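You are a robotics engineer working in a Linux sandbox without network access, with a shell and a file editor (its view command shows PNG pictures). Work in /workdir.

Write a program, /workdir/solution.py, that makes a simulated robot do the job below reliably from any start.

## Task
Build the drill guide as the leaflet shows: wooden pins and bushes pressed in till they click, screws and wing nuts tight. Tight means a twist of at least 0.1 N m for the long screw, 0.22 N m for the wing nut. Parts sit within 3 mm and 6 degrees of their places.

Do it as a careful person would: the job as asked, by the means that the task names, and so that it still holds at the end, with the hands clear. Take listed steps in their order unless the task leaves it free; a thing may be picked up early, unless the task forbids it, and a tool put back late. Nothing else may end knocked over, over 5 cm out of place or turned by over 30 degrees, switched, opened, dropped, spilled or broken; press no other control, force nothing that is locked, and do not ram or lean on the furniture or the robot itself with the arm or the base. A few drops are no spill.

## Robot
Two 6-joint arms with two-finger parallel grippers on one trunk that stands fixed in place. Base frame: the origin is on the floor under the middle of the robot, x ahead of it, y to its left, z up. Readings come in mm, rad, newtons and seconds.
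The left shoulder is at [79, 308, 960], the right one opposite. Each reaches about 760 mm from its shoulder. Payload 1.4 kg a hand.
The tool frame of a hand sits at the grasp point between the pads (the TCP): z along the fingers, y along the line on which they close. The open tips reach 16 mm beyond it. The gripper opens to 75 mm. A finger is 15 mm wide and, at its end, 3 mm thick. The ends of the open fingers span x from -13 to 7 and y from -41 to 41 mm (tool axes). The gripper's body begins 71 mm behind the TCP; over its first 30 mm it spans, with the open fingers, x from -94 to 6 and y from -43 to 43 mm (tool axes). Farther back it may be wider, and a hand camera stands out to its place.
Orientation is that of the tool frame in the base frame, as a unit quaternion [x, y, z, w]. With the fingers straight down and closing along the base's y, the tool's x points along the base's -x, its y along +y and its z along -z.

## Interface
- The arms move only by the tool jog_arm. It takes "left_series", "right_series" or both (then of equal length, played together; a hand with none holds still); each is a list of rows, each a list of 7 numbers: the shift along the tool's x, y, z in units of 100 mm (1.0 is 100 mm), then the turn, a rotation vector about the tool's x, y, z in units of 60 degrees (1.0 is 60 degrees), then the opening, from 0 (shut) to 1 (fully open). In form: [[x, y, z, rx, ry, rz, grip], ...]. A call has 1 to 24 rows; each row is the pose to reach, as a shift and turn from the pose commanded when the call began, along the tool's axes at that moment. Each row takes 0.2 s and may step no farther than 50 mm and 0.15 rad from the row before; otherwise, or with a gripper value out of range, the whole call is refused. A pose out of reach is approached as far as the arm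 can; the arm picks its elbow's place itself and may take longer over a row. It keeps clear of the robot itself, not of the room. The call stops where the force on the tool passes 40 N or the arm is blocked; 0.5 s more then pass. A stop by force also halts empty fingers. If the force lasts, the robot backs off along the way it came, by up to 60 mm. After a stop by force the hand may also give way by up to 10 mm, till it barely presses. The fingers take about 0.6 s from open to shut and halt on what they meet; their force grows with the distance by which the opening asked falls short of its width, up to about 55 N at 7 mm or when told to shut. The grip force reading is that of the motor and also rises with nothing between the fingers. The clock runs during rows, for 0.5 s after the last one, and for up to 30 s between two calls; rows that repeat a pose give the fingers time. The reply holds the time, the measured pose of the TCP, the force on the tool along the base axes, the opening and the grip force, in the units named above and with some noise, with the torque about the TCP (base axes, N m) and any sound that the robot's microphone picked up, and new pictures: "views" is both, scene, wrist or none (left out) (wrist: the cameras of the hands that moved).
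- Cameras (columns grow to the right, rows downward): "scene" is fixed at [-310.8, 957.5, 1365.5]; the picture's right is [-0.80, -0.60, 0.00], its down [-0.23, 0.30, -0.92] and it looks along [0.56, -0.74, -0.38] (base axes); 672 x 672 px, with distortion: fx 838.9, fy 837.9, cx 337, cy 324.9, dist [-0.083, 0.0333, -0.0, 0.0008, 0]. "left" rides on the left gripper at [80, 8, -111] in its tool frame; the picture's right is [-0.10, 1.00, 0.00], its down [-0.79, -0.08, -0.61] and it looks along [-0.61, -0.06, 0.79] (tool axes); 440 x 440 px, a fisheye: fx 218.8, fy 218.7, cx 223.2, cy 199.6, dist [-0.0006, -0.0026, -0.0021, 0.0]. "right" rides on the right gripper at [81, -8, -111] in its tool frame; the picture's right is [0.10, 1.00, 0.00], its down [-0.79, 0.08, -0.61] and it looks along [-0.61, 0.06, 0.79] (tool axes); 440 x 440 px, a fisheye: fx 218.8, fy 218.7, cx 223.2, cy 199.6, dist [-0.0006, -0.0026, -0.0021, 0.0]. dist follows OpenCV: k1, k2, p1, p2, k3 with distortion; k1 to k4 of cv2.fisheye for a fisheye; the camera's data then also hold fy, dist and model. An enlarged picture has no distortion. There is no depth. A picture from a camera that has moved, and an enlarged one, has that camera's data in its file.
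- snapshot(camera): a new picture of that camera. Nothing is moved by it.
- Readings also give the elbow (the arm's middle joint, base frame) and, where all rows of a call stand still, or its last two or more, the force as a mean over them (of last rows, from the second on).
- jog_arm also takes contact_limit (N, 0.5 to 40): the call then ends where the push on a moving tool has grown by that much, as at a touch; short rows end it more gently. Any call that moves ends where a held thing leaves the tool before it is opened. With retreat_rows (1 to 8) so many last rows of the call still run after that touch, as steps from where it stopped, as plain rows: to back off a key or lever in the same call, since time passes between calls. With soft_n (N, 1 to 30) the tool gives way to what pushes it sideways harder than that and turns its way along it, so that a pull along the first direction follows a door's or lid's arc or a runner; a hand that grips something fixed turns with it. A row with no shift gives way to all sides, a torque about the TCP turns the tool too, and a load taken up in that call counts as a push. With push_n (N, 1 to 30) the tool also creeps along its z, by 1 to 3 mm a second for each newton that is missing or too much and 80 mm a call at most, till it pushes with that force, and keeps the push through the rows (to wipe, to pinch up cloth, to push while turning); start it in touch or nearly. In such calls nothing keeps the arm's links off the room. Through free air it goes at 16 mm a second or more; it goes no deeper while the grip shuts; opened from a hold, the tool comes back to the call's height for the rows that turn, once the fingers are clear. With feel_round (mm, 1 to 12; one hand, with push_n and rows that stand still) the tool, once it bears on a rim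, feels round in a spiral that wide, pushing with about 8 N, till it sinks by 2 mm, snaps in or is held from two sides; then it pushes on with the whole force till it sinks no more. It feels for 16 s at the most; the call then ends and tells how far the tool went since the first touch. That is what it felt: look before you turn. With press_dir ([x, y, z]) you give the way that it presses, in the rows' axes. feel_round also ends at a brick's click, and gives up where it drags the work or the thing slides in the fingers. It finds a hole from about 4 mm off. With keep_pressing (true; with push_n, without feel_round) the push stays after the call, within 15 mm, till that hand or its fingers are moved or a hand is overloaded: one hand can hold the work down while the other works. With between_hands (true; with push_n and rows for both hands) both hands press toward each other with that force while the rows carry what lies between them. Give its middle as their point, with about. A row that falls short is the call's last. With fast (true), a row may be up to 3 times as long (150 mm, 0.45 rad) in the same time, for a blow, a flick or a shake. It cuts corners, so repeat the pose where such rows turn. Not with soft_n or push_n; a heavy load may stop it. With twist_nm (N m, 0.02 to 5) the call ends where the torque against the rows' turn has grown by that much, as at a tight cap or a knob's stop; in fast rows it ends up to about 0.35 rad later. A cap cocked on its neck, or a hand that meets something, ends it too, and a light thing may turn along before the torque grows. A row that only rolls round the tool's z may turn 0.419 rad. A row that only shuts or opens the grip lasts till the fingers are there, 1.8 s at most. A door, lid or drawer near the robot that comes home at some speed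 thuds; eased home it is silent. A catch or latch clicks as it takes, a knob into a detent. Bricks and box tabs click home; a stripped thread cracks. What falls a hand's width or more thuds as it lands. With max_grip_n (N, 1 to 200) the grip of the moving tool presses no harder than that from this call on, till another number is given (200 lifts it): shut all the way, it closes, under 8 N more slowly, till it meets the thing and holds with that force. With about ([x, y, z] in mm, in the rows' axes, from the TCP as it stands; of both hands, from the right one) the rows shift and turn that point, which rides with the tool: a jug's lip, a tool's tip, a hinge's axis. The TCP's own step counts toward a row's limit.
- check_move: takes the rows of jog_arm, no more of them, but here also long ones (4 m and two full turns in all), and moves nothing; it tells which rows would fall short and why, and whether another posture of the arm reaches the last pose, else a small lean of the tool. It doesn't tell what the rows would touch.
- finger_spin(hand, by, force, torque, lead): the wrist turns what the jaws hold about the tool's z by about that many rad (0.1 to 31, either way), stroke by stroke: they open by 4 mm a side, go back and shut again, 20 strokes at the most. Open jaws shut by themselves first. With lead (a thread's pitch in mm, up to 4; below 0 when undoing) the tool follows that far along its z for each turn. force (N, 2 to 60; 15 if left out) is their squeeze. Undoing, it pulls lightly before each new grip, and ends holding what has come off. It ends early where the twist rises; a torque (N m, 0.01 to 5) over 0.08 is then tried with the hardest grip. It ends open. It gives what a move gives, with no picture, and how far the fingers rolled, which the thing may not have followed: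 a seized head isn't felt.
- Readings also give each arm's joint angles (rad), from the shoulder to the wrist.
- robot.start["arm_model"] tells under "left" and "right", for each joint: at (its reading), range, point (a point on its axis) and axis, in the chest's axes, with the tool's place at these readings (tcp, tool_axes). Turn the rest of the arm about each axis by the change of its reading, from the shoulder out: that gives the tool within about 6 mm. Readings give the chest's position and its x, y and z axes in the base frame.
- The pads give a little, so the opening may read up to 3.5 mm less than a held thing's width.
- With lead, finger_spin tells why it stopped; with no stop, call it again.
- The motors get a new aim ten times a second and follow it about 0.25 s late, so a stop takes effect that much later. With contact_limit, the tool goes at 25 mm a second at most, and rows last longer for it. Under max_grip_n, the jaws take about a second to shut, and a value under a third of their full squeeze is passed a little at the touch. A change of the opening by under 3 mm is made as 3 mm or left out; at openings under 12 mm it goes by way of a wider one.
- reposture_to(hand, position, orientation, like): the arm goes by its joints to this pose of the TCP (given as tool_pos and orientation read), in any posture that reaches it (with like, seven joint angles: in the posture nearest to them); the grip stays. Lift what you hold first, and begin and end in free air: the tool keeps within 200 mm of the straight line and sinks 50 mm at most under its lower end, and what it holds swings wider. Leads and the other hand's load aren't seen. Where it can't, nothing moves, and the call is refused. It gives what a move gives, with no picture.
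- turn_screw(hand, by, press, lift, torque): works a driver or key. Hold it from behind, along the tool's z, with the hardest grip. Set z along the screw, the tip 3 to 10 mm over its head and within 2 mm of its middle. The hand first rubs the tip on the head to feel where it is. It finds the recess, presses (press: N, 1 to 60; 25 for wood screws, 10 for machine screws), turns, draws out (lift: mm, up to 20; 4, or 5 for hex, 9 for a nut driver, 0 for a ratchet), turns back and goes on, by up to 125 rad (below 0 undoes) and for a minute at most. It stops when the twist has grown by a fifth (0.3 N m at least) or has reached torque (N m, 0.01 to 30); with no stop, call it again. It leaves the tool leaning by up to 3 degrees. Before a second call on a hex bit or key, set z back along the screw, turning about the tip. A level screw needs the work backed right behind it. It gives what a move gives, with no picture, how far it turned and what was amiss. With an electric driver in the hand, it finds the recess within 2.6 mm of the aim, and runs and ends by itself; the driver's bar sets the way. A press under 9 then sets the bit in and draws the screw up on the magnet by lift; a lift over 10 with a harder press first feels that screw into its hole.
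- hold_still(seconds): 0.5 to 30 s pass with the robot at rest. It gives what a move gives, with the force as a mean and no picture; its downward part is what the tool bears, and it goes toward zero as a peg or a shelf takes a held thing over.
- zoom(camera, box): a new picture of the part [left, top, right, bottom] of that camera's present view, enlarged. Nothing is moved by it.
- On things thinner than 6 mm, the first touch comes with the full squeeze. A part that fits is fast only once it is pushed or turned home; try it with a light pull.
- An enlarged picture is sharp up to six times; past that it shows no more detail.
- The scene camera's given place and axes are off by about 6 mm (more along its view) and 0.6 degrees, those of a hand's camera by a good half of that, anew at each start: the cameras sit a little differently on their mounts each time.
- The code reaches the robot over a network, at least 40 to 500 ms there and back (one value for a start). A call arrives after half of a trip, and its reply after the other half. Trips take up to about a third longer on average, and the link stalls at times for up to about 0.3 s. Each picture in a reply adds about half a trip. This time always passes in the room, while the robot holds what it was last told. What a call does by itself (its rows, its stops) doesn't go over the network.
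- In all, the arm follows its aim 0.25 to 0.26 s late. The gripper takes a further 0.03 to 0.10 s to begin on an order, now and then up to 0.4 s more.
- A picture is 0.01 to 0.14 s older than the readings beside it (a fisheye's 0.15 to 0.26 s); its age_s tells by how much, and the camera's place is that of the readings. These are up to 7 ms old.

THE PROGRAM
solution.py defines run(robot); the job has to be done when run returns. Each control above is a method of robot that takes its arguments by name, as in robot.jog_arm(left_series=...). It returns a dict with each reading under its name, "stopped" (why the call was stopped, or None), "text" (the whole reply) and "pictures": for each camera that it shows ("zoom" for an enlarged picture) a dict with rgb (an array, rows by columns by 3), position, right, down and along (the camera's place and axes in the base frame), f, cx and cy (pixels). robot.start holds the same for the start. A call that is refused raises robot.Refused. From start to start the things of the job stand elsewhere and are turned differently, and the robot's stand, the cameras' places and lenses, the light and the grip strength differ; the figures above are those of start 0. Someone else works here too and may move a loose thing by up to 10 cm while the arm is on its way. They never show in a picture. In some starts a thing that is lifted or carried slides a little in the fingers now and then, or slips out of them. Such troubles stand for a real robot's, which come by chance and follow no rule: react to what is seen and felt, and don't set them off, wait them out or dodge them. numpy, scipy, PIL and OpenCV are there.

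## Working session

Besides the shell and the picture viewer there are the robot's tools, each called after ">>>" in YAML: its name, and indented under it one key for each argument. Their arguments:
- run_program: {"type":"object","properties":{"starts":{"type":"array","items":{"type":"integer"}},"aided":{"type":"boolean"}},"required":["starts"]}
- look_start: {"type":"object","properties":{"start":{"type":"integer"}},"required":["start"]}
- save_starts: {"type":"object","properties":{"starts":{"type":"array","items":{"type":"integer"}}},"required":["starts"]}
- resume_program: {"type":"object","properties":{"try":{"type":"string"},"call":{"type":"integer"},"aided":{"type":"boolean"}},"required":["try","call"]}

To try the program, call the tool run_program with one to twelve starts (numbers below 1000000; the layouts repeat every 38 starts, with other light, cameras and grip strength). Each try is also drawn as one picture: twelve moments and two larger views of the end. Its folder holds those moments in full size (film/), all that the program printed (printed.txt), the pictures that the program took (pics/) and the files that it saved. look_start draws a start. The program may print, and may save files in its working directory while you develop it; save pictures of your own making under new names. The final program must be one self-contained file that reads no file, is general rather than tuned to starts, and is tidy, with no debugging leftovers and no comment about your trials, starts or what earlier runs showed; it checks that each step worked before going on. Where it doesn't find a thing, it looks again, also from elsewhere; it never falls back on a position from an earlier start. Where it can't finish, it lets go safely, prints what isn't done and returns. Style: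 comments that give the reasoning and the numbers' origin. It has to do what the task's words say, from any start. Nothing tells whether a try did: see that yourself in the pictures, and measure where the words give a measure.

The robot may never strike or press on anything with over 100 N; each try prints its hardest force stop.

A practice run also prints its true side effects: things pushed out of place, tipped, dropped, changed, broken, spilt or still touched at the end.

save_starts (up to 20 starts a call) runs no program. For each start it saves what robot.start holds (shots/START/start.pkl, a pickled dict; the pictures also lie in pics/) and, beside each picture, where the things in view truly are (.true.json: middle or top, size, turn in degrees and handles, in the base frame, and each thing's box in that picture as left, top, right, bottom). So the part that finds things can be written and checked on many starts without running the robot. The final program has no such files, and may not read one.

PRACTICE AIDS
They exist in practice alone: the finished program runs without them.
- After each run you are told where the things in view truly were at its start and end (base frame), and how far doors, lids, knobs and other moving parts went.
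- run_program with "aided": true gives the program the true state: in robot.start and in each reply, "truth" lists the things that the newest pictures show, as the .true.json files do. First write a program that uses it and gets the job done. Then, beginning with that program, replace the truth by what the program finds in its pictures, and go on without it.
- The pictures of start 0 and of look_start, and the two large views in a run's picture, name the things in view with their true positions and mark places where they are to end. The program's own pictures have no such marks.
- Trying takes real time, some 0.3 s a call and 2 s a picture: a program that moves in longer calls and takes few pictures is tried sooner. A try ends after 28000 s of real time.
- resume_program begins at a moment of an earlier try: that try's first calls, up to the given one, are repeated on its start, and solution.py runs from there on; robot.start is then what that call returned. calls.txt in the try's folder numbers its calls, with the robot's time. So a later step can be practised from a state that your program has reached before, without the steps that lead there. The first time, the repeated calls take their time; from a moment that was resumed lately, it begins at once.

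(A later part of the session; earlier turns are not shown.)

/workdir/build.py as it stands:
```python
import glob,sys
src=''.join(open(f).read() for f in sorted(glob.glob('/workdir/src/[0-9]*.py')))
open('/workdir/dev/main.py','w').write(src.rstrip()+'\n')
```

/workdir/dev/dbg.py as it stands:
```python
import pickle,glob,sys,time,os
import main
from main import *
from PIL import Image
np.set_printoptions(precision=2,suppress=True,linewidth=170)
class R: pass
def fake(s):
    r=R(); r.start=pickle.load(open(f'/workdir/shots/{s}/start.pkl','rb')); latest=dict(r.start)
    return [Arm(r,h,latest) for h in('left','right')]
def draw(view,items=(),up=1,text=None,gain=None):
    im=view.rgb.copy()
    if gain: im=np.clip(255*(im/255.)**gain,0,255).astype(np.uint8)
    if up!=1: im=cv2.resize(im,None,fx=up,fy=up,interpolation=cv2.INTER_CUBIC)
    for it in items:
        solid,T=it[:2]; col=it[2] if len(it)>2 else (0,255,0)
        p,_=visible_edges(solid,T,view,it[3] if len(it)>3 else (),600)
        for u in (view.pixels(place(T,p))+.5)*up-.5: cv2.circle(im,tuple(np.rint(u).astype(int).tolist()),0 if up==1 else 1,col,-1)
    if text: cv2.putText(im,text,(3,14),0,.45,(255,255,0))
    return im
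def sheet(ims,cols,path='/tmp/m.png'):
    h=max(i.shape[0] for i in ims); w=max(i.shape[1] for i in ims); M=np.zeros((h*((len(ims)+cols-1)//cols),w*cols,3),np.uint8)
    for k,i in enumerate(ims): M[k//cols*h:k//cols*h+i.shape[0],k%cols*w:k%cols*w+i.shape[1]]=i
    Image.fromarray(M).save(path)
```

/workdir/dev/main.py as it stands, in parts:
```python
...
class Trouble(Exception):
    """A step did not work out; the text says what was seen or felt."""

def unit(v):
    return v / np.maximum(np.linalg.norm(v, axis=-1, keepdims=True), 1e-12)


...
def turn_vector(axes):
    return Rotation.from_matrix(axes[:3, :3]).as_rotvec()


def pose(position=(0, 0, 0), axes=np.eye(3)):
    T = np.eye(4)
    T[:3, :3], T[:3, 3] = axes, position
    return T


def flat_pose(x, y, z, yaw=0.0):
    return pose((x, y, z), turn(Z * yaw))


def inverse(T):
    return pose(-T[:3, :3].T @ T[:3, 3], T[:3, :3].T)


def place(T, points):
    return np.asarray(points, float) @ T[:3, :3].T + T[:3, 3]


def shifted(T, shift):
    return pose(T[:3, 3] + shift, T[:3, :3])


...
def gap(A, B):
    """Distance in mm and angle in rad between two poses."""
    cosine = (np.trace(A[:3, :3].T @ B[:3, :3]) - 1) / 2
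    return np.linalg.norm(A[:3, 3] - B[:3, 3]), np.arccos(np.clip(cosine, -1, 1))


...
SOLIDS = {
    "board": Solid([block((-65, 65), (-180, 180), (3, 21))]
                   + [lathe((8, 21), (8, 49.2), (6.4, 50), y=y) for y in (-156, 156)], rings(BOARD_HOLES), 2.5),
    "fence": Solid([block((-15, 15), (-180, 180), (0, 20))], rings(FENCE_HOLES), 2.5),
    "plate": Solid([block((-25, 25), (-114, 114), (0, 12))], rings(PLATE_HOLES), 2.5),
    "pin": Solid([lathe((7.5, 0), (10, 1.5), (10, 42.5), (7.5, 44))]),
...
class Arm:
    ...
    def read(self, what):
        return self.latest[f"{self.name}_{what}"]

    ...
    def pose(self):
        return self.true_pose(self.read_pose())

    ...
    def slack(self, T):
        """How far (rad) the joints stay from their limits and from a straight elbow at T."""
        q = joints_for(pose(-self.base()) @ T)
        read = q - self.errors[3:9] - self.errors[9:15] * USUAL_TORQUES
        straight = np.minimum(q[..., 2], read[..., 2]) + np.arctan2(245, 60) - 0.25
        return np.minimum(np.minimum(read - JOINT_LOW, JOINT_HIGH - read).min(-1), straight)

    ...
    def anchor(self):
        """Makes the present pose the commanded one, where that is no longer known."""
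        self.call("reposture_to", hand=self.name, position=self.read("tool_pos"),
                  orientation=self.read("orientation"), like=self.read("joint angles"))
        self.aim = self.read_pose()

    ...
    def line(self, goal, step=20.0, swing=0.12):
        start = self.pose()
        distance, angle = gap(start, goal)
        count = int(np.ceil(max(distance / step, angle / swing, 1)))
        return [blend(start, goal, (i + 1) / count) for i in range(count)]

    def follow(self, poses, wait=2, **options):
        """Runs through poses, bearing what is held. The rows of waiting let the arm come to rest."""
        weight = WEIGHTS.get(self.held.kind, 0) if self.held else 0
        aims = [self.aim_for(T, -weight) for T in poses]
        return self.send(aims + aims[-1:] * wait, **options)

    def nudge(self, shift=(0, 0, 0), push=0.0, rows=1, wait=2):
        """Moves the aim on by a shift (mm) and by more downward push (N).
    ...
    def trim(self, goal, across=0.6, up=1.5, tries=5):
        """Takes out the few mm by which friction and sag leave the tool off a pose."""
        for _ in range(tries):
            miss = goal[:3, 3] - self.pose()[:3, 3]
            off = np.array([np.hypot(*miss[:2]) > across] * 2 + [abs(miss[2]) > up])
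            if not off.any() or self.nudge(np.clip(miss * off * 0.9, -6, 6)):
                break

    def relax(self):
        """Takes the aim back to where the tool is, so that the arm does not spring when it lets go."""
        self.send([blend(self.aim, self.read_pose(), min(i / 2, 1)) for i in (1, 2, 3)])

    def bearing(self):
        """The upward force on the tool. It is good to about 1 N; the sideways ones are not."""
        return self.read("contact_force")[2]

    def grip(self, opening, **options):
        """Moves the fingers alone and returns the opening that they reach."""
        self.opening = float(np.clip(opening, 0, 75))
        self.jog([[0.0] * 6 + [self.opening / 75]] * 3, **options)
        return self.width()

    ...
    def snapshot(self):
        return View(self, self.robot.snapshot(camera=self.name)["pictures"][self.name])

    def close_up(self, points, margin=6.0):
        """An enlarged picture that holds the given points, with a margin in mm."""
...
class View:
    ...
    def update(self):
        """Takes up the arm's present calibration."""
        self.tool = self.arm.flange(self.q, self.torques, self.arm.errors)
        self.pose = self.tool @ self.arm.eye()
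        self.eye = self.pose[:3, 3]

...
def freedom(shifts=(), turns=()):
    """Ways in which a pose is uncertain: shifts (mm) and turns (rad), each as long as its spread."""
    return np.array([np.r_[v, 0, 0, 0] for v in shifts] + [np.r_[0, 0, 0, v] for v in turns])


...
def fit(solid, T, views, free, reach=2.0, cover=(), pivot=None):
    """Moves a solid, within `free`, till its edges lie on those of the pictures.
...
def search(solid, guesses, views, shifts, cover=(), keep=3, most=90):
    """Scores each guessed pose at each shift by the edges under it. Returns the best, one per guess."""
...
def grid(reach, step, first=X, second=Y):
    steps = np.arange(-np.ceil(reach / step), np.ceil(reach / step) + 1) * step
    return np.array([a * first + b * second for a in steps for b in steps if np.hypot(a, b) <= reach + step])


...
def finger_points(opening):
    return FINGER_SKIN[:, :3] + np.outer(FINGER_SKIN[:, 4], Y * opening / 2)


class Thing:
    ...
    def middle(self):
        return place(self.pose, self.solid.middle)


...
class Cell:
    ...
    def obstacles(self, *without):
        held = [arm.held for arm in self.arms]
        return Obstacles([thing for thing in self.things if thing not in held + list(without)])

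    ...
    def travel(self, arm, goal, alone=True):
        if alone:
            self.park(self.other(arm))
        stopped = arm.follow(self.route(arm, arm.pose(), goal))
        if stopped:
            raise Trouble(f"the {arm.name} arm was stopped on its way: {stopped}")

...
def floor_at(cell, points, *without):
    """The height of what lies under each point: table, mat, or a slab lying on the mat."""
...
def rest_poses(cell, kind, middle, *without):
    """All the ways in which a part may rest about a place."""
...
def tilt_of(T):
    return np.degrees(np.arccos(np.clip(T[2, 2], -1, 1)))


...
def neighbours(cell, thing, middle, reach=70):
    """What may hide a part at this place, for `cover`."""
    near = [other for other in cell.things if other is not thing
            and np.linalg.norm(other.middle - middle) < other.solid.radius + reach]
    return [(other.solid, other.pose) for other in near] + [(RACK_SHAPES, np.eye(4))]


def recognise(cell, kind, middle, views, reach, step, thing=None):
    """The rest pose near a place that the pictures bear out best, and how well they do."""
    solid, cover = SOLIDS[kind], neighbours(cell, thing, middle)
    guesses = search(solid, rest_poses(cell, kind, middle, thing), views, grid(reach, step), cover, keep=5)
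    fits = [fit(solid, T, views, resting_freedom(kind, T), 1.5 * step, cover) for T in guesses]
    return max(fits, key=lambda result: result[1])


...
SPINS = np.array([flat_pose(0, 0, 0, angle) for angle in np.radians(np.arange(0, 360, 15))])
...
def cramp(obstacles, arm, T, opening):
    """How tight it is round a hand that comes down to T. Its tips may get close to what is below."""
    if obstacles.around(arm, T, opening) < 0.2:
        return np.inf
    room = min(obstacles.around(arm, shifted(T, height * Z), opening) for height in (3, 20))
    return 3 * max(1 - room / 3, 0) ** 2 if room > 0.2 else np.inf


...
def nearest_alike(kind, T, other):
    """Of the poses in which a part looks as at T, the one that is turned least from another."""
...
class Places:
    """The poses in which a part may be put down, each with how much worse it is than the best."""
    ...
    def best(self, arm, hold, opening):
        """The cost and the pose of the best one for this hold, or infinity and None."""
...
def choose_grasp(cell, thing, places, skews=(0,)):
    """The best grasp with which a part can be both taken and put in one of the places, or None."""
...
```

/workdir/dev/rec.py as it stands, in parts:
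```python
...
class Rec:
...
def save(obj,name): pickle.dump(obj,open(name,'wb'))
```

```bash
cd /workdir && cat > src/70_handling.py <<'EOF'
# ======================================================================================
# Taking and putting
# ======================================================================================

HOVER = 22.0  # mm over a grasp: the fingers do not hide the part yet
SLABS = ("board", "fence", "plate")


def slab_fit(solid, T, views, cover=(), reach=3.0, pivot=None):
    return fit(solid, T, views, freedom((3 * X, 3 * Y, 0.4 * Z), (0.02 * Z,)), reach, cover, pivot)


def look_at(cell, arm, thing):
    """Updates a part's pose from close by. False where it is not there."""
    if thing.kind in SLABS:
        view, cover = arm.snapshot(), neighbours(cell, thing, thing.middle)
        guesses = [thing.pose @ flat_pose(0, 0, 0, yaw) for yaw in np.radians((-3, -1.5, 0, 1.5, 3))]
        T = search(thing.solid, guesses, [view], grid(8, 1.5), cover, most=200)[0]
        T, support = slab_fit(thing.solid, T, [view], cover)
    else:
        view = arm.close_up(place(thing.pose, thing.solid.corners), 12)
        T, support = recognise(cell, thing.kind, thing.middle, [view], 9, 1.0, thing, thing.pose)
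    note("look", thing.kind, (view, thing.solid, T), support, place(T, thing.solid.middle) - thing.middle, tilt_of(T))
    if support > 0.45:
        thing.pose = nearest_alike(thing.kind, T, thing.pose)
    return support > 0.45


def come_down(arm, goal, floor):
    """Lowers the open hand to a grasp. Near the floor it goes by touch: friction leaves z 4 mm uncertain."""
    arm.follow(arm.line(shifted(goal, 4 * Z), 6))
    arm.trim(shifted(goal, 4 * Z), up=4.5)
    room = place(goal, finger_points(arm.opening))[:, 2].min() - floor
    if room < 2.5:
        lower(arm, goal, room + 4, 1.8)
    else:
        lower(arm, goal, 0, 2.5)


def lower(arm, goal, depth, most):
    """Goes down past `goal` by up to `depth`, holding its x and y, till something bears `most` N.

    Returns how far below the goal the tool has come.
    """
    free = arm.bearing()
    for _ in range(30):
        miss, load = goal[:3, 3] - arm.pose()[:3, 3], arm.bearing() - free
        note("lower", miss, load)
        if miss[2] > depth - 0.7 or load > most:
            break
        across = np.clip(miss * (0.7, 0.7, 0), -2, 2)
        # In free air a step of the aim goes straight down; in touch it has to be a straight force.
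        stopped = (arm.nudge(across, push=min(2 + load / 3, 1 + most - load), wait=1) if load > 1.8
                   else arm.nudge(across - Z * min(depth - miss[2], 2.0 if miss[2] < 3 else 5.0), wait=1))
        if stopped:
            raise Trouble(f"the {arm.name} hand was stopped on its way down: {stopped}")
    return goal[2, 3] - arm.pose()[2, 3]


def rise(arm, height):
    """Straight up, slowly at first, as the fingers or the part may still be between things."""
    start = arm.pose()
    steps = [shifted(start, Z * dz) for dz in np.arange(3, height + 1, 4.0)]
    return arm.follow([T for T in steps if arm.slack(T) > 0] or [start])


def take(cell, thing, grasp):
    """Takes a part with a planned grasp. False where the part turns out to lie otherwise."""
    arm, expected = grasp.arm, thing.pose
    arm.opening = grasp.opening
    cell.travel(arm, shifted(grasp.pose, HOVER * Z))
    if not look_at(cell, arm, thing):
        raise Lost(thing)
    goal = thing.pose @ inverse(expected) @ grasp.pose
    if gap(goal, grasp.pose)[0] > 8 or gap(goal, grasp.pose)[1] > 0.12 or np.isinf(cramp(cell.obstacles(thing), arm, shifted(goal, 1.5 * Z), arm.opening)):
        return False
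    come_down(arm, goal, floor_at(cell, thing.middle[None], thing)[0])
    before = arm.pose()
    width = arm.grip(0)
    note("grip", width, grasp.width, (inverse(goal) @ before)[:3, 3], (inverse(before) @ arm.pose())[:3, 3])
    if not grasp.width - 4 < width < grasp.width + 2.5:
        let_go(cell, arm, grasp.opening)
        return False
    # The pads centre the part; along and across them it is where the hand came to rest.
    arm.held, arm.hold = thing, pose((inverse(arm.pose()) @ goal)[:3, 3] * (1, 0, 1)) @ grasp.hold
    rise(arm, 28)
    return True


def let_go(cell, arm, opening):
    arm.relax()
    arm.grip(opening)
    if arm.held:
        arm.held.pose, arm.held = arm.pose() @ arm.hold, None
    rise(arm, HOVER)


def look_in_hand(arm, view):
    """Updates the hold: a part may have turned or slid down between the pads."""
    solid, T = arm.held.solid, view.tool @ arm.hold
    closing = view.tool[:3, 1]
    level = unit(np.cross(closing, Z))
    pad = place(view.tool, 11 * Z)
    free = freedom((2.5 * Z, 0.6 * level, 0.5 * closing), (0.06 * closing, 0.015 * level, 0.02 * Z))
    T, support = fit(solid, T, [view], free, 2.5, pivot=pad)
    note("in hand", arm.held.kind, (view, solid, T), support, (T - view.tool @ arm.hold)[:3, 3], np.degrees(turn_vector(inverse(arm.hold) @ inverse(view.tool) @ T)))
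    arm.hold = inverse(view.tool) @ T
    return support


EOF
python - <<'EOF'
p='/workdir/src/60_parts.py'; s=open(p).read()
s=s.replace('''def recognise(cell, kind, middle, views, reach, step, thing=None):
    """The rest pose near a place that the pictures bear out best, and how well they do."""
    solid, cover = SOLIDS[kind], neighbours(cell, thing, middle)
    guesses = search(solid, rest_poses(cell, kind, middle, thing), views, grid(reach, step), cover, keep=5)
''','''def recognise(cell, kind, middle, views, reach, step, thing=None, last=None):
    """The rest pose near a place that the pictures bear out best, and how well they do."""
    solid, cover = SOLIDS[kind], neighbours(cell, thing, middle)
    guesses = rest_poses(cell, kind, middle, thing) + ([] if last is None else [last])
    guesses = search(solid, guesses, views, grid(reach, step), cover, keep=5)
''')
open(p,'w').write(s)
p='/workdir/src/10_geometry.py'; s=open(p).read()
s=s.replace('''def unit(v):''','''class Lost(Trouble):
    """A part is not where it was last seen."""


def note(*what):  # DEV
    pass  # DEV


def unit(v):''',1)
open(p,'w').write(s)
EOF
python build.py
cat > dev/ex.py <<'EOF'
"""dev-only: restore a saved cell in a resumed run; notes go to the printout and to picture sheets"""
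import sys,time,pickle; sys.path.insert(0,'/workdir/dev')
import main
from main import *
from rec import *
from dbg import draw,sheet
np.set_printoptions(precision=1,suppress=True,linewidth=170)
IMS=[]; STATE={'quiet':()}
def note(*what):
    out=[]; pics=[]
    for w in what:
        if isinstance(w,tuple) and len(w) and isinstance(w[0],View): pics.append(w)
        elif isinstance(w,(float,np.floating)): out.append('%.2f'%w)
        else: out.append(str(w))
    r=STATE.get('r'); line=f"[{r.n if r else ''}] "+' '.join(out)
    for w in pics:
        items=[(w[i],w[i+1],c) for i,c in zip(range(1,len(w),2),((0,255,0),(255,0,255),(0,255,255)))]
        IMS.append(cv2.resize(draw(w[0],items,text=line[:50]),(440,440))); line+=f' #{len(IMS)-1}'
        cv2.imwrite(f'n{len(IMS)-1:03d}.jpg',IMS[-1][...,::-1]); 
        if STATE.get('lean'): IMS[-1]=None
    if r: r.log.write('  NOTE '+line+'\n'); r.log.flush()
    if what[0] not in STATE['quiet']: print(line)
main.note=note
def restore(robot,path,n=None):
    d=pickle.load(open(path,'rb')); cell=d['cell']; r=Rec(robot,n or d['n']); STATE['r']=r
    latest=cell.left.latest; latest.update(robot.start)
    for a in cell.arms:
        a.robot=r; a.latest=latest
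        if not d.get('aims'): a.anchor()
    return cell,r,d
def keep(cell,name,**kw):
    r=cell.left.robot; lat=cell.left.latest; pics=lat.pop('pictures',None); save(dict(cell=cell,n=r.n,aims=True,**kw),name+'.pk'); note('state',name,'call',r.n)
def desc(T): return np.r_[T[:3,3],np.degrees(turn_vector(T))]
def extra(arm):
    t=arm.latest['text']; return [l for l in t.split('\n') if not l.startswith(('left_','right_','chest','time','left joints','right joints'))]
def kinds(cell,kind): return [t for t in cell.things if t.kind==kind]
EOF
cat > solution.py <<'EOF'
import sys; sys.path.insert(0,'/workdir/dev')
from ex import *
def run(robot):
  try:
    cell,r,d=restore(robot,'/workdir/runs/014_start1/found.pk'); plate=kinds(cell,'plate')[0]
    for k,bush in enumerate(kinds(cell,'red bush')[:2]):
        seat=pose((-13,96-64*k,2))
        for _ in range(3):
            places=Places(cell,bush,plate.pose@seat@SPINS,early=1); g=choose_grasp(cell,bush,places); note('grasp',g.cost,g.arm.name,desc(g.hold))
            if take(cell,bush,g): break
        arm=g.arm; cost,target=places.best(arm,arm.hold,24); local=inverse(plate.pose)@target
        def mouth(): return shifted(plate.pose@local,10*Z)@inverse(arm.hold)
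        cell.travel(arm,shifted(mouth(),9*Z)); arm.trim(shifted(mouth(),9*Z),1.5,3)
        v=arm.close_up([place(plate.pose@local,10*Z),place(plate.pose@local,42*Z)],14); look_in_hand(arm,v)
        T,s=slab_fit(plate.solid,plate.pose,[v],[(bush.solid,v.tool@arm.hold)],pivot=place(plate.pose@local,10*Z)); note('plate',(v,plate.solid,T),s,(T-plate.pose)[:3,3]); plate.pose=T
        keep(cell,f'a{k}')
        arm.follow(arm.line(shifted(mouth(),3*Z),3)); dep=lower(arm,mouth(),14,6); note('depth',dep,extra(arm),(arm.close_up([place(plate.pose@local,10*Z),place(plate.pose@local,32*Z)],14),))
        if dep>3:
            for i in range(8):
                arm.nudge(push=4); note('push',mouth()[:3,3]-arm.pose()[:3,3],arm.read('contact_force'),extra(arm))
                if i%3==2: note('pic',(arm.close_up([place(plate.pose@local,10*Z),place(plate.pose@local,32*Z)],14),))
        let_go(cell,arm,28); note('after',(arm.close_up([place(plate.pose@local,10*Z),place(plate.pose@local,32*Z)],14),bush.solid,plate.pose@local)); bush.pose=plate.pose@local
  finally: sheet(IMS,5,'m.png')
EOF
```

```text
(no output)
```

>>> resume_program:
  try: "014_start1"
  call: 87

```text
start 1: the program crashed; ended at 323 s after 140 calls; force stops 0; side effects: none; picture: runs/031_start1/film.png
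truly, at the start (base frame, mm): guide fence middle [355.0, -112.0, 752.0], turned -90.0 degrees; bush plate middle [285.0, -112.0, 748.0], turned -90.0 degrees; stop block middle [263.0, -304.0, 752.0], turned 74.0 degrees; wide washer middle [375.0, -362.0, 753.0], turned -90.0 degrees; stop block middle [256.0, -367.0, 752.0], turned 109.0 degrees; wide washer middle [375.0, -422.0, 753.0], turned -90.0 degrees; index pin middle [286.0, 70.0, 762.0], turned 119.0 degrees; blue drill bush middle [235.0, 220.0, 752.0], turned -147.0 degrees; red drill bush middle [265.0, 158.0, 752.0], turned 107.0 degrees; blue drill bush middle [332.0, 207.0, 753.0], turned -84.0 degrees; red drill bush middle [465.0, 236.0, 752.0], turned 31.0 degrees; blue drill bush middle [237.0, 305.0, 752.0], turned 131.0 degrees; red drill bush middle [379.0, 158.0, 752.0], turned 106.0 degrees; blue drill bush middle [230.0, 162.0, 752.0], turned 78.0 degrees; locating pin middle [425.0, 288.0, 764.0], turned -90.0 degrees; long screw middle [260.0, 34.0, 746.0], turned -19.0 degrees
truly, at the end (base frame, mm): guide fence middle [355.0, -112.0, 752.0], turned -90.0 degrees; bush plate middle [285.0, -112.0, 748.0], turned -90.0 degrees; stop block middle [263.0, -304.0, 752.0], turned 74.0 degrees; wide washer middle [375.0, -362.0, 753.0], turned -90.0 degrees; stop block middle [256.0, -367.0, 752.0], turned 109.0 degrees; wide washer middle [375.0, -422.0, 753.0], turned -90.0 degrees; index pin middle [286.0, 70.0, 762.0], turned 119.0 degrees; blue drill bush middle [235.0, 220.0, 752.0], turned -147.0 degrees; red drill bush middle [265.0, 158.0, 752.0], turned 107.0 degrees; blue drill bush middle [332.0, 207.0, 752.0], turned -84.0 degrees; red drill bush middle [465.0, 236.0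, 752.0], turned 31.0 degrees; blue drill bush middle [237.0, 305.0, 752.0], turned 131.0 degrees; red drill bush middle [330.0, -166.0, 750.0], turned -50.0 degrees; blue drill bush middle [230.0, 162.0, 752.0], turned 78.0 degrees; locating pin middle [425.0, 288.0, 764.0], turned -90.0 degrees; long screw middle [260.0, 34.0, 746.0], turned -19.0 degrees
-6.9] 0.20
[156] lower [ 1.4 47.  -4.4] -0.70
[157] lower [-0.  46.1 -2.1] 0.40
[158] lower [ 0.2 44.7 -0.6] 0.10
[159] grip 0.00 18 [-11.8 -43.    3.7] [-0.1  0.6  0.9]
[162] grasp 0.95 left [   8.8    0.    27.1    0.  -149.    -0. ]
[165] look red bush 0.84 [-0.3  0.5 -0.9] 1.98 #6
[171] lower [-13.3  59.1 -32.6] 0.00
[172] lower [-12.   58.5 -31.8] -1.20
[173] lower [ -9.3  56.3 -27.7] -2.00
[174] lower [ -7.9  55.7 -25.5] -1.00
[175] lower [ -6.2  54.6 -24.2] -1.90
[176] lower [ -3.4  52.8 -21.7] -0.30
[177] lower [ -1.6  51.9 -19.3] -1.00
[178] lower [ -1.5  51.5 -18.6] -0.90
[179] lower [ -1.   50.6 -16.9] -0.60
[180] lower [ -0.2  49.3 -14.5] -1.00
[181] lower [  0.3  47.9 -13. ] -1.80
[182] lower [ -0.9  47.1 -11.4] -0.90
[183] lower [ 0.3 45.5 -8.3] -0.70
[184] lower [ 0.4 44.6 -6.2] -1.20
[185] lower [ 0.2 43.8 -3.9] -0.80
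[186] lower [ 0.2 42.8 -1.8] -0.20
[187] lower [-1.2 41.9 -0.3] -2.00
[188] grip 0.00 18 [ 29.5 -22.7 -19.4] [-0.1  0.1  0. ]
[191] grasp 0.95 left [   8.8    0.    27.1    0.  -149.    -0. ]
[193] look red bush 0.83 [ 0.7 -0.3 -0.7] 1.98 #7
[199] lower [-13.7  58.6 -33.2] 0.00
[200] lower [-12.6  58.2 -31.2] 0.20
[201] lower [ -8.9  56.1 -27.9] -1.10
[202] lower [ -7.   54.5 -25.8] -0.20
[203] lower [ -5.6  53.7 -24.1] -1.80
[204] lower [ -4.7  53.3 -23. ] -0.50
[205] lower [ -3.   52.  -21.3] -0.30
[206] lower [ -1.2  51.3 -18.5] 0.10
[207] lower [ -0.2  50.5 -16.8] -0.20
[208] lower [ -0.9  50.1 -17. ] 0.20
[209] lower [ -0.   48.5 -14.4] 0.70
[210] lower [  1.3  46.7 -10.8] 0.60
[211] lower [ 0.9 46.1 -9.5] -0.20
[212] lower [-0.9 45.4 -6.8] -0.30
[213] lower [-1.2 44.2 -5.9] -0.40
[214] lower [-0.1 42.6 -2.9] -2.40
[215] lower [ 0.1 41.8 -1.2] 0.80
[216] lower [ 0.9 39.1  0.7] -1.20
[217] grip 0.00 18 [ 28.9 -19.4 -17.8] [-1.3 -2.4 -1.2]
Traceback (most recent call last):
  File "solution.py", line 14, in run
    v=arm.close_up([place(plate.pose@local,10*Z),place(plate.pose@local,42*Z)],14); look_in_hand(arm,v)
                                                                                    ~~~~~~~~~~~~^^^^^^^
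  File "/workdir/dev/main.py", line 1530, in look_in_hand
    solid, T = arm.held.solid, view.tool @ arm.hold
               ^^^^^^^^^^^^^^
AttributeError: 'NoneType' object has no attribute 'solid'
```

```bash
cd /workdir && cat runs/031_start1/printed.txt | head -50
```

```text
[89] grasp 0.07 left [   3.3    0.    26.7   -0.  -168.7    0. ]
[92] look red bush 0.90 [ 0.  -1.4  0.5] 2.03 #0
[93] lower [ 0.3  0.4 -6.7] 0.00
[94] lower [ 0.2 -0.4 -4.4] -0.40
[95] lower [ 0.7 -0.1 -2.6] -0.30
[96] lower [ 0.8 -0.4  0.3] 0.40
[97] grip 16.50 18 [0.9 0.2 0.1] [-1.  -0.6  0. ]
[100] in hand red bush 0.92 [ 1.  -0.4 -0.3] [-0.5 -0.1  0. ] #1
[100] plate 0.87 [1.  3.  1.2] #2
[100] state a0 call 100
[101] lower [ 0.1  0.1 -5.2] 0.00
[102] lower [-0.1  0.1 -3.3] 1.00
[103] lower [-0.2  0.6 -1.1] 0.40
[104] lower [1.  0.6 0.2] 1.20
[105] lower [0.4 0.4 0.4] 2.60
[106] lower [0.4 0.4 0.4] 2.70
[107] lower [0.4 0.4 0.4] 2.80
[108] lower [0.4 0.4 0.4] 3.10
[109] lower [0.4 0.4 0.4] 2.70
[110] lower [0.4 0.4 0.4] 2.60
[111] lower [0.4 0.4 0.4] 2.40
[112] lower [0.4 0.4 0.4] 2.10
[113] lower [0.3 0.4 0.4] 2.50
[114] lower [0.3 0.4 0.4] 3.70
[115] lower [0.3 0.4 0.4] 3.20
[116] lower [0.3 0.4 0.4] 3.50
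[117] lower [0.3 0.4 0.4] 3.70
[118] lower [0.3 0.4 0.4] 2.50
[119] lower [0.3 0.4 0.4] 2.80
[120] lower [0.3 0.4 0.4] 3.20
[121] lower [0.3 0.4 0.4] 3.40
[122] lower [0.3 0.4 0.4] 3.10
[123] lower [0.3 0.4 0.4] 3.20
[124] lower [0.2 0.4 0.4] 3.40
[125] lower [0.2 0.4 0.4] 2.50
[126] lower [0.2 0.4 0.4] 3.00
[127] lower [0.2 0.4 0.4] 3.10
[128] lower [0.2 0.4 0.4] 3.30
[129] lower [0.2 0.4 0.4] 3.10
[130] lower [0.2 0.4 0.4] 3.40
[132] depth 0.37 ["left hand out of reach, approached as far as the arm can: row 1 (row 1: the arm would meet the robot's body; short by 5.0 mm and 0.017 rad)"] #3
[136] after #4
[136] grasp 0.76 left [   7.5   -0.    27.7   -0.  -153.7   -0. ]
[139] look red bush 0.77 [-0.7  0.4 -1. ] 1.98 #5
[145] lower [ -6.9  59.8 -28.7] 0.00
[146] lower [ -5.   59.7 -26.3] 0.80
[147] lower [ -1.3  57.  -23.6] -0.10
[148] lower [ -1.   56.4 -21.8] 0.50
[149] lower [  0.7  55.2 -18.8] -0.30
[150] lower [ -1.2  54.3 -17.9] 0.90
```

```bash
cd /workdir && wc -l src/* dev/*.py && cat build.py && cat src/10_geometry.py src/20_bench.py
```

```text
   185 src/10_geometry.py
    70 src/20_bench.py
   234 src/30_arm.py
   178 src/40_views.py
   144 src/45_fit.py
   138 src/50_cell.py
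   191 src/55_survey.py
   149 src/60_parts.py
   141 src/65_grasps.py
   110 src/70_handling.py
    59 dev/cal1.py
    31 dev/cal2.py
    23 dev/dbg.py
    36 dev/ex.py
     7 dev/hy1.py
    28 dev/kin.py
    25 dev/kin0.py
    26 dev/kin1.py
    43 dev/lib0.py
  1538 dev/main.py
    54 dev/meas1.py
    17 dev/ortho1.py
    23 dev/rec.py
    21 dev/st1.py
    22 dev/st2.py
     7 dev/t1.py
    10 dev/t2.py
    29 dev/t3.py
     8 dev/t4.py
    11 dev/t5.py
     7 dev/t6.py
    13 dev/t7.py
    11 dev/t8.py
    31 dev/t_cal.py
    12 dev/t_nut.py
  3632 total
import glob,sys
src=''.join(open(f).read() for f in sorted(glob.glob('/workdir/src/[0-9]*.py')))
open('/workdir/dev/main.py','w').write(src.rstrip()+'\n')
"""Builds the drill guide of the leaflet with two soft arms and their hand cameras."""
import copy
import itertools

import cv2
import numpy as np
from scipy.ndimage import binary_fill_holes, map_coordinates, median_filter
from scipy.optimize import least_squares
from scipy.spatial import ConvexHull
from scipy.spatial.transform import Rotation

# ======================================================================================
# Poses: 4 x 4 matrices in mm
# ======================================================================================

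X, Y, Z = np.eye(3)


class Trouble(Exception):
    """A step did not work out; the text says what was seen or felt."""


class Lost(Trouble):
    """A part is not where it was last seen."""


def note(*what):  # DEV
    pass  # DEV


def unit(v):
    return v / np.maximum(np.linalg.norm(v, axis=-1, keepdims=True), 1e-12)


def turn(vector):
    return cv2.Rodrigues(np.array(vector, float))[0]


def turn_vector(axes):
    return Rotation.from_matrix(axes[:3, :3]).as_rotvec()


def pose(position=(0, 0, 0), axes=np.eye(3)):
    T = np.eye(4)
    T[:3, :3], T[:3, 3] = axes, position
    return T


def flat_pose(x, y, z, yaw=0.0):
    return pose((x, y, z), turn(Z * yaw))


def inverse(T):
    return pose(-T[:3, :3].T @ T[:3, 3], T[:3, :3].T)


def place(T, points):
    return np.asarray(points, float) @ T[:3, :3].T + T[:3, 3]


def shifted(T, shift):
    return pose(T[:3, 3] + shift, T[:3, :3])


def swung(T, centre, vector):
    """T turned by a rotation vector about a point."""
    R = turn(vector)
    return pose(centre + R @ (T[:3, 3] - centre), R @ T[:3, :3])


def blend(A, B, share):
    rotation = turn(turn_vector(A[:3, :3].T @ B[:3, :3]) * share)
    return pose(A[:3, 3] + share * (B[:3, 3] - A[:3, 3]), A[:3, :3] @ rotation)


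def gap(A, B):
    """Distance in mm and angle in rad between two poses."""
    cosine = (np.trace(A[:3, :3].T @ B[:3, :3]) - 1) / 2
    return np.linalg.norm(A[:3, 3] - B[:3, 3]), np.arccos(np.clip(cosine, -1, 1))


def heading(v):
    return np.arctan2(v[1], v[0])


def hand_axes(yaw, lean):
    """Tool axes with the fingers down, leant away from the camera, then turned (degrees)."""
    return turn(Z * np.radians(yaw)) @ turn(-Y * np.radians(lean)) @ np.diag([-1.0, 1.0, -1.0])


# ======================================================================================
# Solids: unions of convex pieces, with the edges that a camera would see
# ======================================================================================

def circle(radius, z, x=0.0, y=0.0, count=32):
    a = np.arange(count) * 2 * np.pi / count
    return np.c_[x + radius * np.cos(a), y + radius * np.sin(a), np.full(count, float(z))]


def lathe(*profile, x=0.0, y=0.0):
    """Corners of a turned piece, from (diameter, height) pairs."""
    return np.vstack([circle(diameter / 2, z, x, y) for diameter, z in profile])


def block(xs, ys, zs):
    return np.array(list(itertools.product(xs, ys, zs)), float)


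def faces_of(corners):
    return np.unique(ConvexHull(corners).equations.round(6), axis=0)


def skin(corners, spacing):
    """Points spread over the surface of a convex piece."""
    points = []
    for a, b, c in corners[ConvexHull(corners).simplices]:
        count = int(np.ceil(max(np.linalg.norm([b - a, c - a, c - b], axis=1)) / (spacing / 2)))
        points += [a + (b - a) * i / count + (c - a) * j / count
                   for i in range(count + 1) for j in range(count + 1 - i)]
    points = np.vstack([corners, points])
    return np.vstack([corners, points[np.unique((points / spacing).round(), axis=0, return_index=True)[1]]])


def screened(points, eye, pieces, slack=0.15):
    """Which points a convex piece (given by its faces) hides from the eye."""
    hidden = np.zeros(len(points), bool)
    for faces in pieces:
        start = points @ faces[:, :3].T + faces[:, 3] + slack
        rate = (eye - points) @ faces[:, :3].T
        crossing = -start / np.where(abs(rate) < 1e-9, 1e-9, rate)
        enter = np.where(rate < 0, crossing, 0).max(1, initial=0)
        leave = np.where(rate >= 0, crossing, 1).min(1, initial=1)
        hidden |= enter < leave
    return hidden


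class Solid:
    """A shape. Holes are drawn on it as rings (x, y, z, diameter, +1 on top or -1 below)."""

    def __init__(self, pieces, rings=(), spacing=1.2):
        self.parts, self.corners = pieces, np.vstack(pieces)
        self.skin = np.vstack([skin(piece, 4 * spacing) for piece in pieces])
        self.pieces = [faces_of(piece) for piece in pieces]
        self.low, self.high = self.corners.min(0), self.corners.max(0)
        self.middle = (self.low + self.high) / 2
        self.radius = np.linalg.norm(self.corners - self.middle, axis=1).max()
        edges = []
        for piece in pieces:
            hull = ConvexHull(piece)
            for i, k in itertools.product(range(len(hull.simplices)), range(3)):
                j = hull.neighbors[i, k]
                first, second = hull.equations[[i, j], :3]
                if i < j and first @ second < 0.9999:
                    a, b = piece[np.delete(hull.simplices[i], k)]
                    edges.append((a, b, first, second, first @ second < 0.8))
        for x, y, z, diameter, side in rings:
            rim = circle(diameter / 2, z, x, y, 20)
            edges += [(a, b, Z * side, Z * side, True) for a, b in zip(rim, np.roll(rim, 1, 0))]
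        rows = []
        for a, b, first, second, sharp in edges:
            count = int(np.ceil(np.linalg.norm(b - a) / spacing))
            rows += [np.r_[a + (b - a) * (i + 0.5) / count, unit(b - a), first, second, sharp]
                     for i in range(count)]
        self.samples = np.array(rows)

    @staticmethod
    def joined(members):
        """Several (solid, pose) pairs as one shape to look for."""
        whole = copy.copy(SOLIDS["washer"])
        whole.pieces = [faces @ inverse(T) for solid, T in members for faces in solid.pieces]
        whole.samples = np.vstack([np.c_[place(T, solid.samples[:, :3]),
                                         (solid.samples[:, 3:12].reshape(-1, 3, 3) @ T[:3, :3].T).reshape(-1, 9),
                                         solid.samples[:, 12]] for solid, T in members])
        return whole

    def edges(self, eye):
        """Points and directions on the outline and on the sharp edges that face the eye."""
        point, along, first, second = np.split(self.samples[:, :12], 4, axis=1)
        facing = [((eye - point) * normal).sum(1) > 0 for normal in (first, second)]
        seen = (facing[0] ^ facing[1]) | (facing[0] & (self.samples[:, 12] > 0))
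        point, along = point[seen], along[seen]
        seen = ~screened(point, eye, self.pieces) if len(self.pieces) > 1 else slice(None)
        return point[seen], along[seen]


# ======================================================================================
# The bench and its parts, measured from pictures
# ======================================================================================
# All places are in the bench's frame, which is tied to the wooden racks that are fixed on
# the mat: x away from the robot, y to its left, z up from the floor. Where each arm stands
# in this frame is part of its calibration.

MAT = 742.0
TABLE = 730.0
MAT_X, MAT_Y = (320.0, 860.0), (-562.0, 338.0)

# Holes as (x, y, z, diameter), in the frame of what they are drilled in.
RACK_HOLES = np.array([(405, 168 + 40 * i, 756, 13) for i in range(4)]
                      + [(460, 188 + 40 * i, 756, 13) for i in range(3)]
                      + [(525, 162, 758, 6), (525, 204, 758, 6)], float)
BOARD_HOLES = np.array([(40, y, 21, d) for y, d in ((-80, 6), (-48, 10), (48, 10), (80, 6))], float)
PLATE_HOLES = np.array([(-13, 32 * i, 12, 12.2) for i in range(-3, 4)]
                       + [(10, y, 12, d) for y, d in ((-80, 6.8), (-48, 10.6), (48, 10.6), (80, 6.8))]
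                       + [(11, 0, 12, 8.6)], float)
FENCE_HOLES = np.array([(0, y, 20, d) for y, d in ((-80, 6.6), (-48, 10.6), (48, 10.6), (80, 6.6))], float)


def rings(holes):
    return [(*hole, 1) for hole in holes]


# Each part has its origin in the middle of its lowest face, and z pointing up as built in.
WING = ((6, 1), (11, 2.6), (19, 12.3), (19, 18), (12.8, 19), (6.4, 10))  # (radius, height)
BUSH = [lathe((10.8, 0), (12, 0.6), (12, 10)), lathe((18, 10), (18, 21))]
SOLIDS = {
    "board": Solid([block((-65, 65), (-180, 180), (3, 21))]
                   + [lathe((8, 21), (8, 49.2), (6.4, 50), y=y) for y in (-156, 156)], rings(BOARD_HOLES), 2.5),
    "fence": Solid([block((-15, 15), (-180, 180), (0, 20))], rings(FENCE_HOLES), 2.5),
    "plate": Solid([block((-25, 25), (-114, 114), (0, 12))], rings(PLATE_HOLES), 2.5),
    "pin": Solid([lathe((7.5, 0), (10, 1.5), (10, 42.5), (7.5, 44))]),
    "screw": Solid([lathe((4.4, 0), (6, 0.8), (6, 38)), lathe((11, 38), (11, 41), (9, 42))]),
    "blue bush": Solid(BUSH, [(0, 0, 21, 5.7, 1), (0, 0, 0, 5.7, -1)]),
    "red bush": Solid(BUSH, [(0, 0, 21, 7.7, 1), (0, 0, 0, 7.7, -1)]),
    "stop block": Solid([block((-24.5, 24.5), (-18, 18), (0, 20))], [(0, 0, 20, 9.8, 1), (0, 0, 0, 9.8, -1)]),
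    "washer": Solid([lathe((24, 0), (24, 2))], [(0, 0, 2, 8.4, 1)]),
    "wing nut": Solid([lathe((15, 0), (15, 10))]
                      + [np.array([(x, side * r, z) for r, z in WING for x in (-2, 2)]) for side in (-1, 1)],
                      [(0, 0, 10, 8, 1), (0, 0, 0, 8, -1)]),
    "index pin": Solid([lathe((6.4, 0), (8, 0.8), (8, 10)), lathe((12, 10), (12, 24)),
                        lathe((20, 24), (20, 37), (12, 41))]),
}

WEIGHTS = {"fence": 1.5, "plate": 3.0}  # N; the other parts are too light to make the arm sag

PIN_PLACES = [(525, 246, MAT), (525, 288, MAT)]
WASHER_PLACES = [(475, -362, 752), (475, -422, 752)]
SUPPORTS = [block((312, 1000), (-570, 1200), (690, TABLE)), block(MAT_X, MAT_Y, (TABLE, MAT))]
RACKS = [block((391, 419), (148, 308), (MAT, 756)), block((446, 474), (168, 288), (MAT, 756)),
         block((511, 539), (100, 308), (MAT, 758))]
FURNITURE = RACKS + [
    *[lathe((14, MAT), (14, z), x=x, y=y) for x, y, z in WASHER_PLACES],  # the washers' pegs
    *[lathe((7, z), (7, z + 8), x=x, y=y) for x, y, z in WASHER_PLACES],
    block((625, 685), (118, 318), (MAT, 802)),  # the tool stand and its two drivers
    lathe((36, 802), (36, 895), x=655, y=178),
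    block((628, 682), (232, 284), (802, 935)),
    np.vstack([block((665, 900), (-325, 100), (MAT,)), block((770, 900), (-325, 100), (1030,))]),  # the leaflet
    block((560, 657), (343, 454), (TABLE, 752)),  # the tray and the other kit behind it
    block((680, 900), (330, 480), (TABLE, 900)),
    block((-200, 1000), (-800, -595), (0, 1500)),  # the wall
]
RACK_SHAPES = Solid(RACKS, spacing=10)
BENCH = Solid(RACKS + [block(MAT_X, MAT_Y, (TABLE, MAT))] + [lathe((24, z), (24, z + 2), x=x, y=y) for x, y, z in WASHER_PLACES],
              rings(RACK_HOLES), 4)
```

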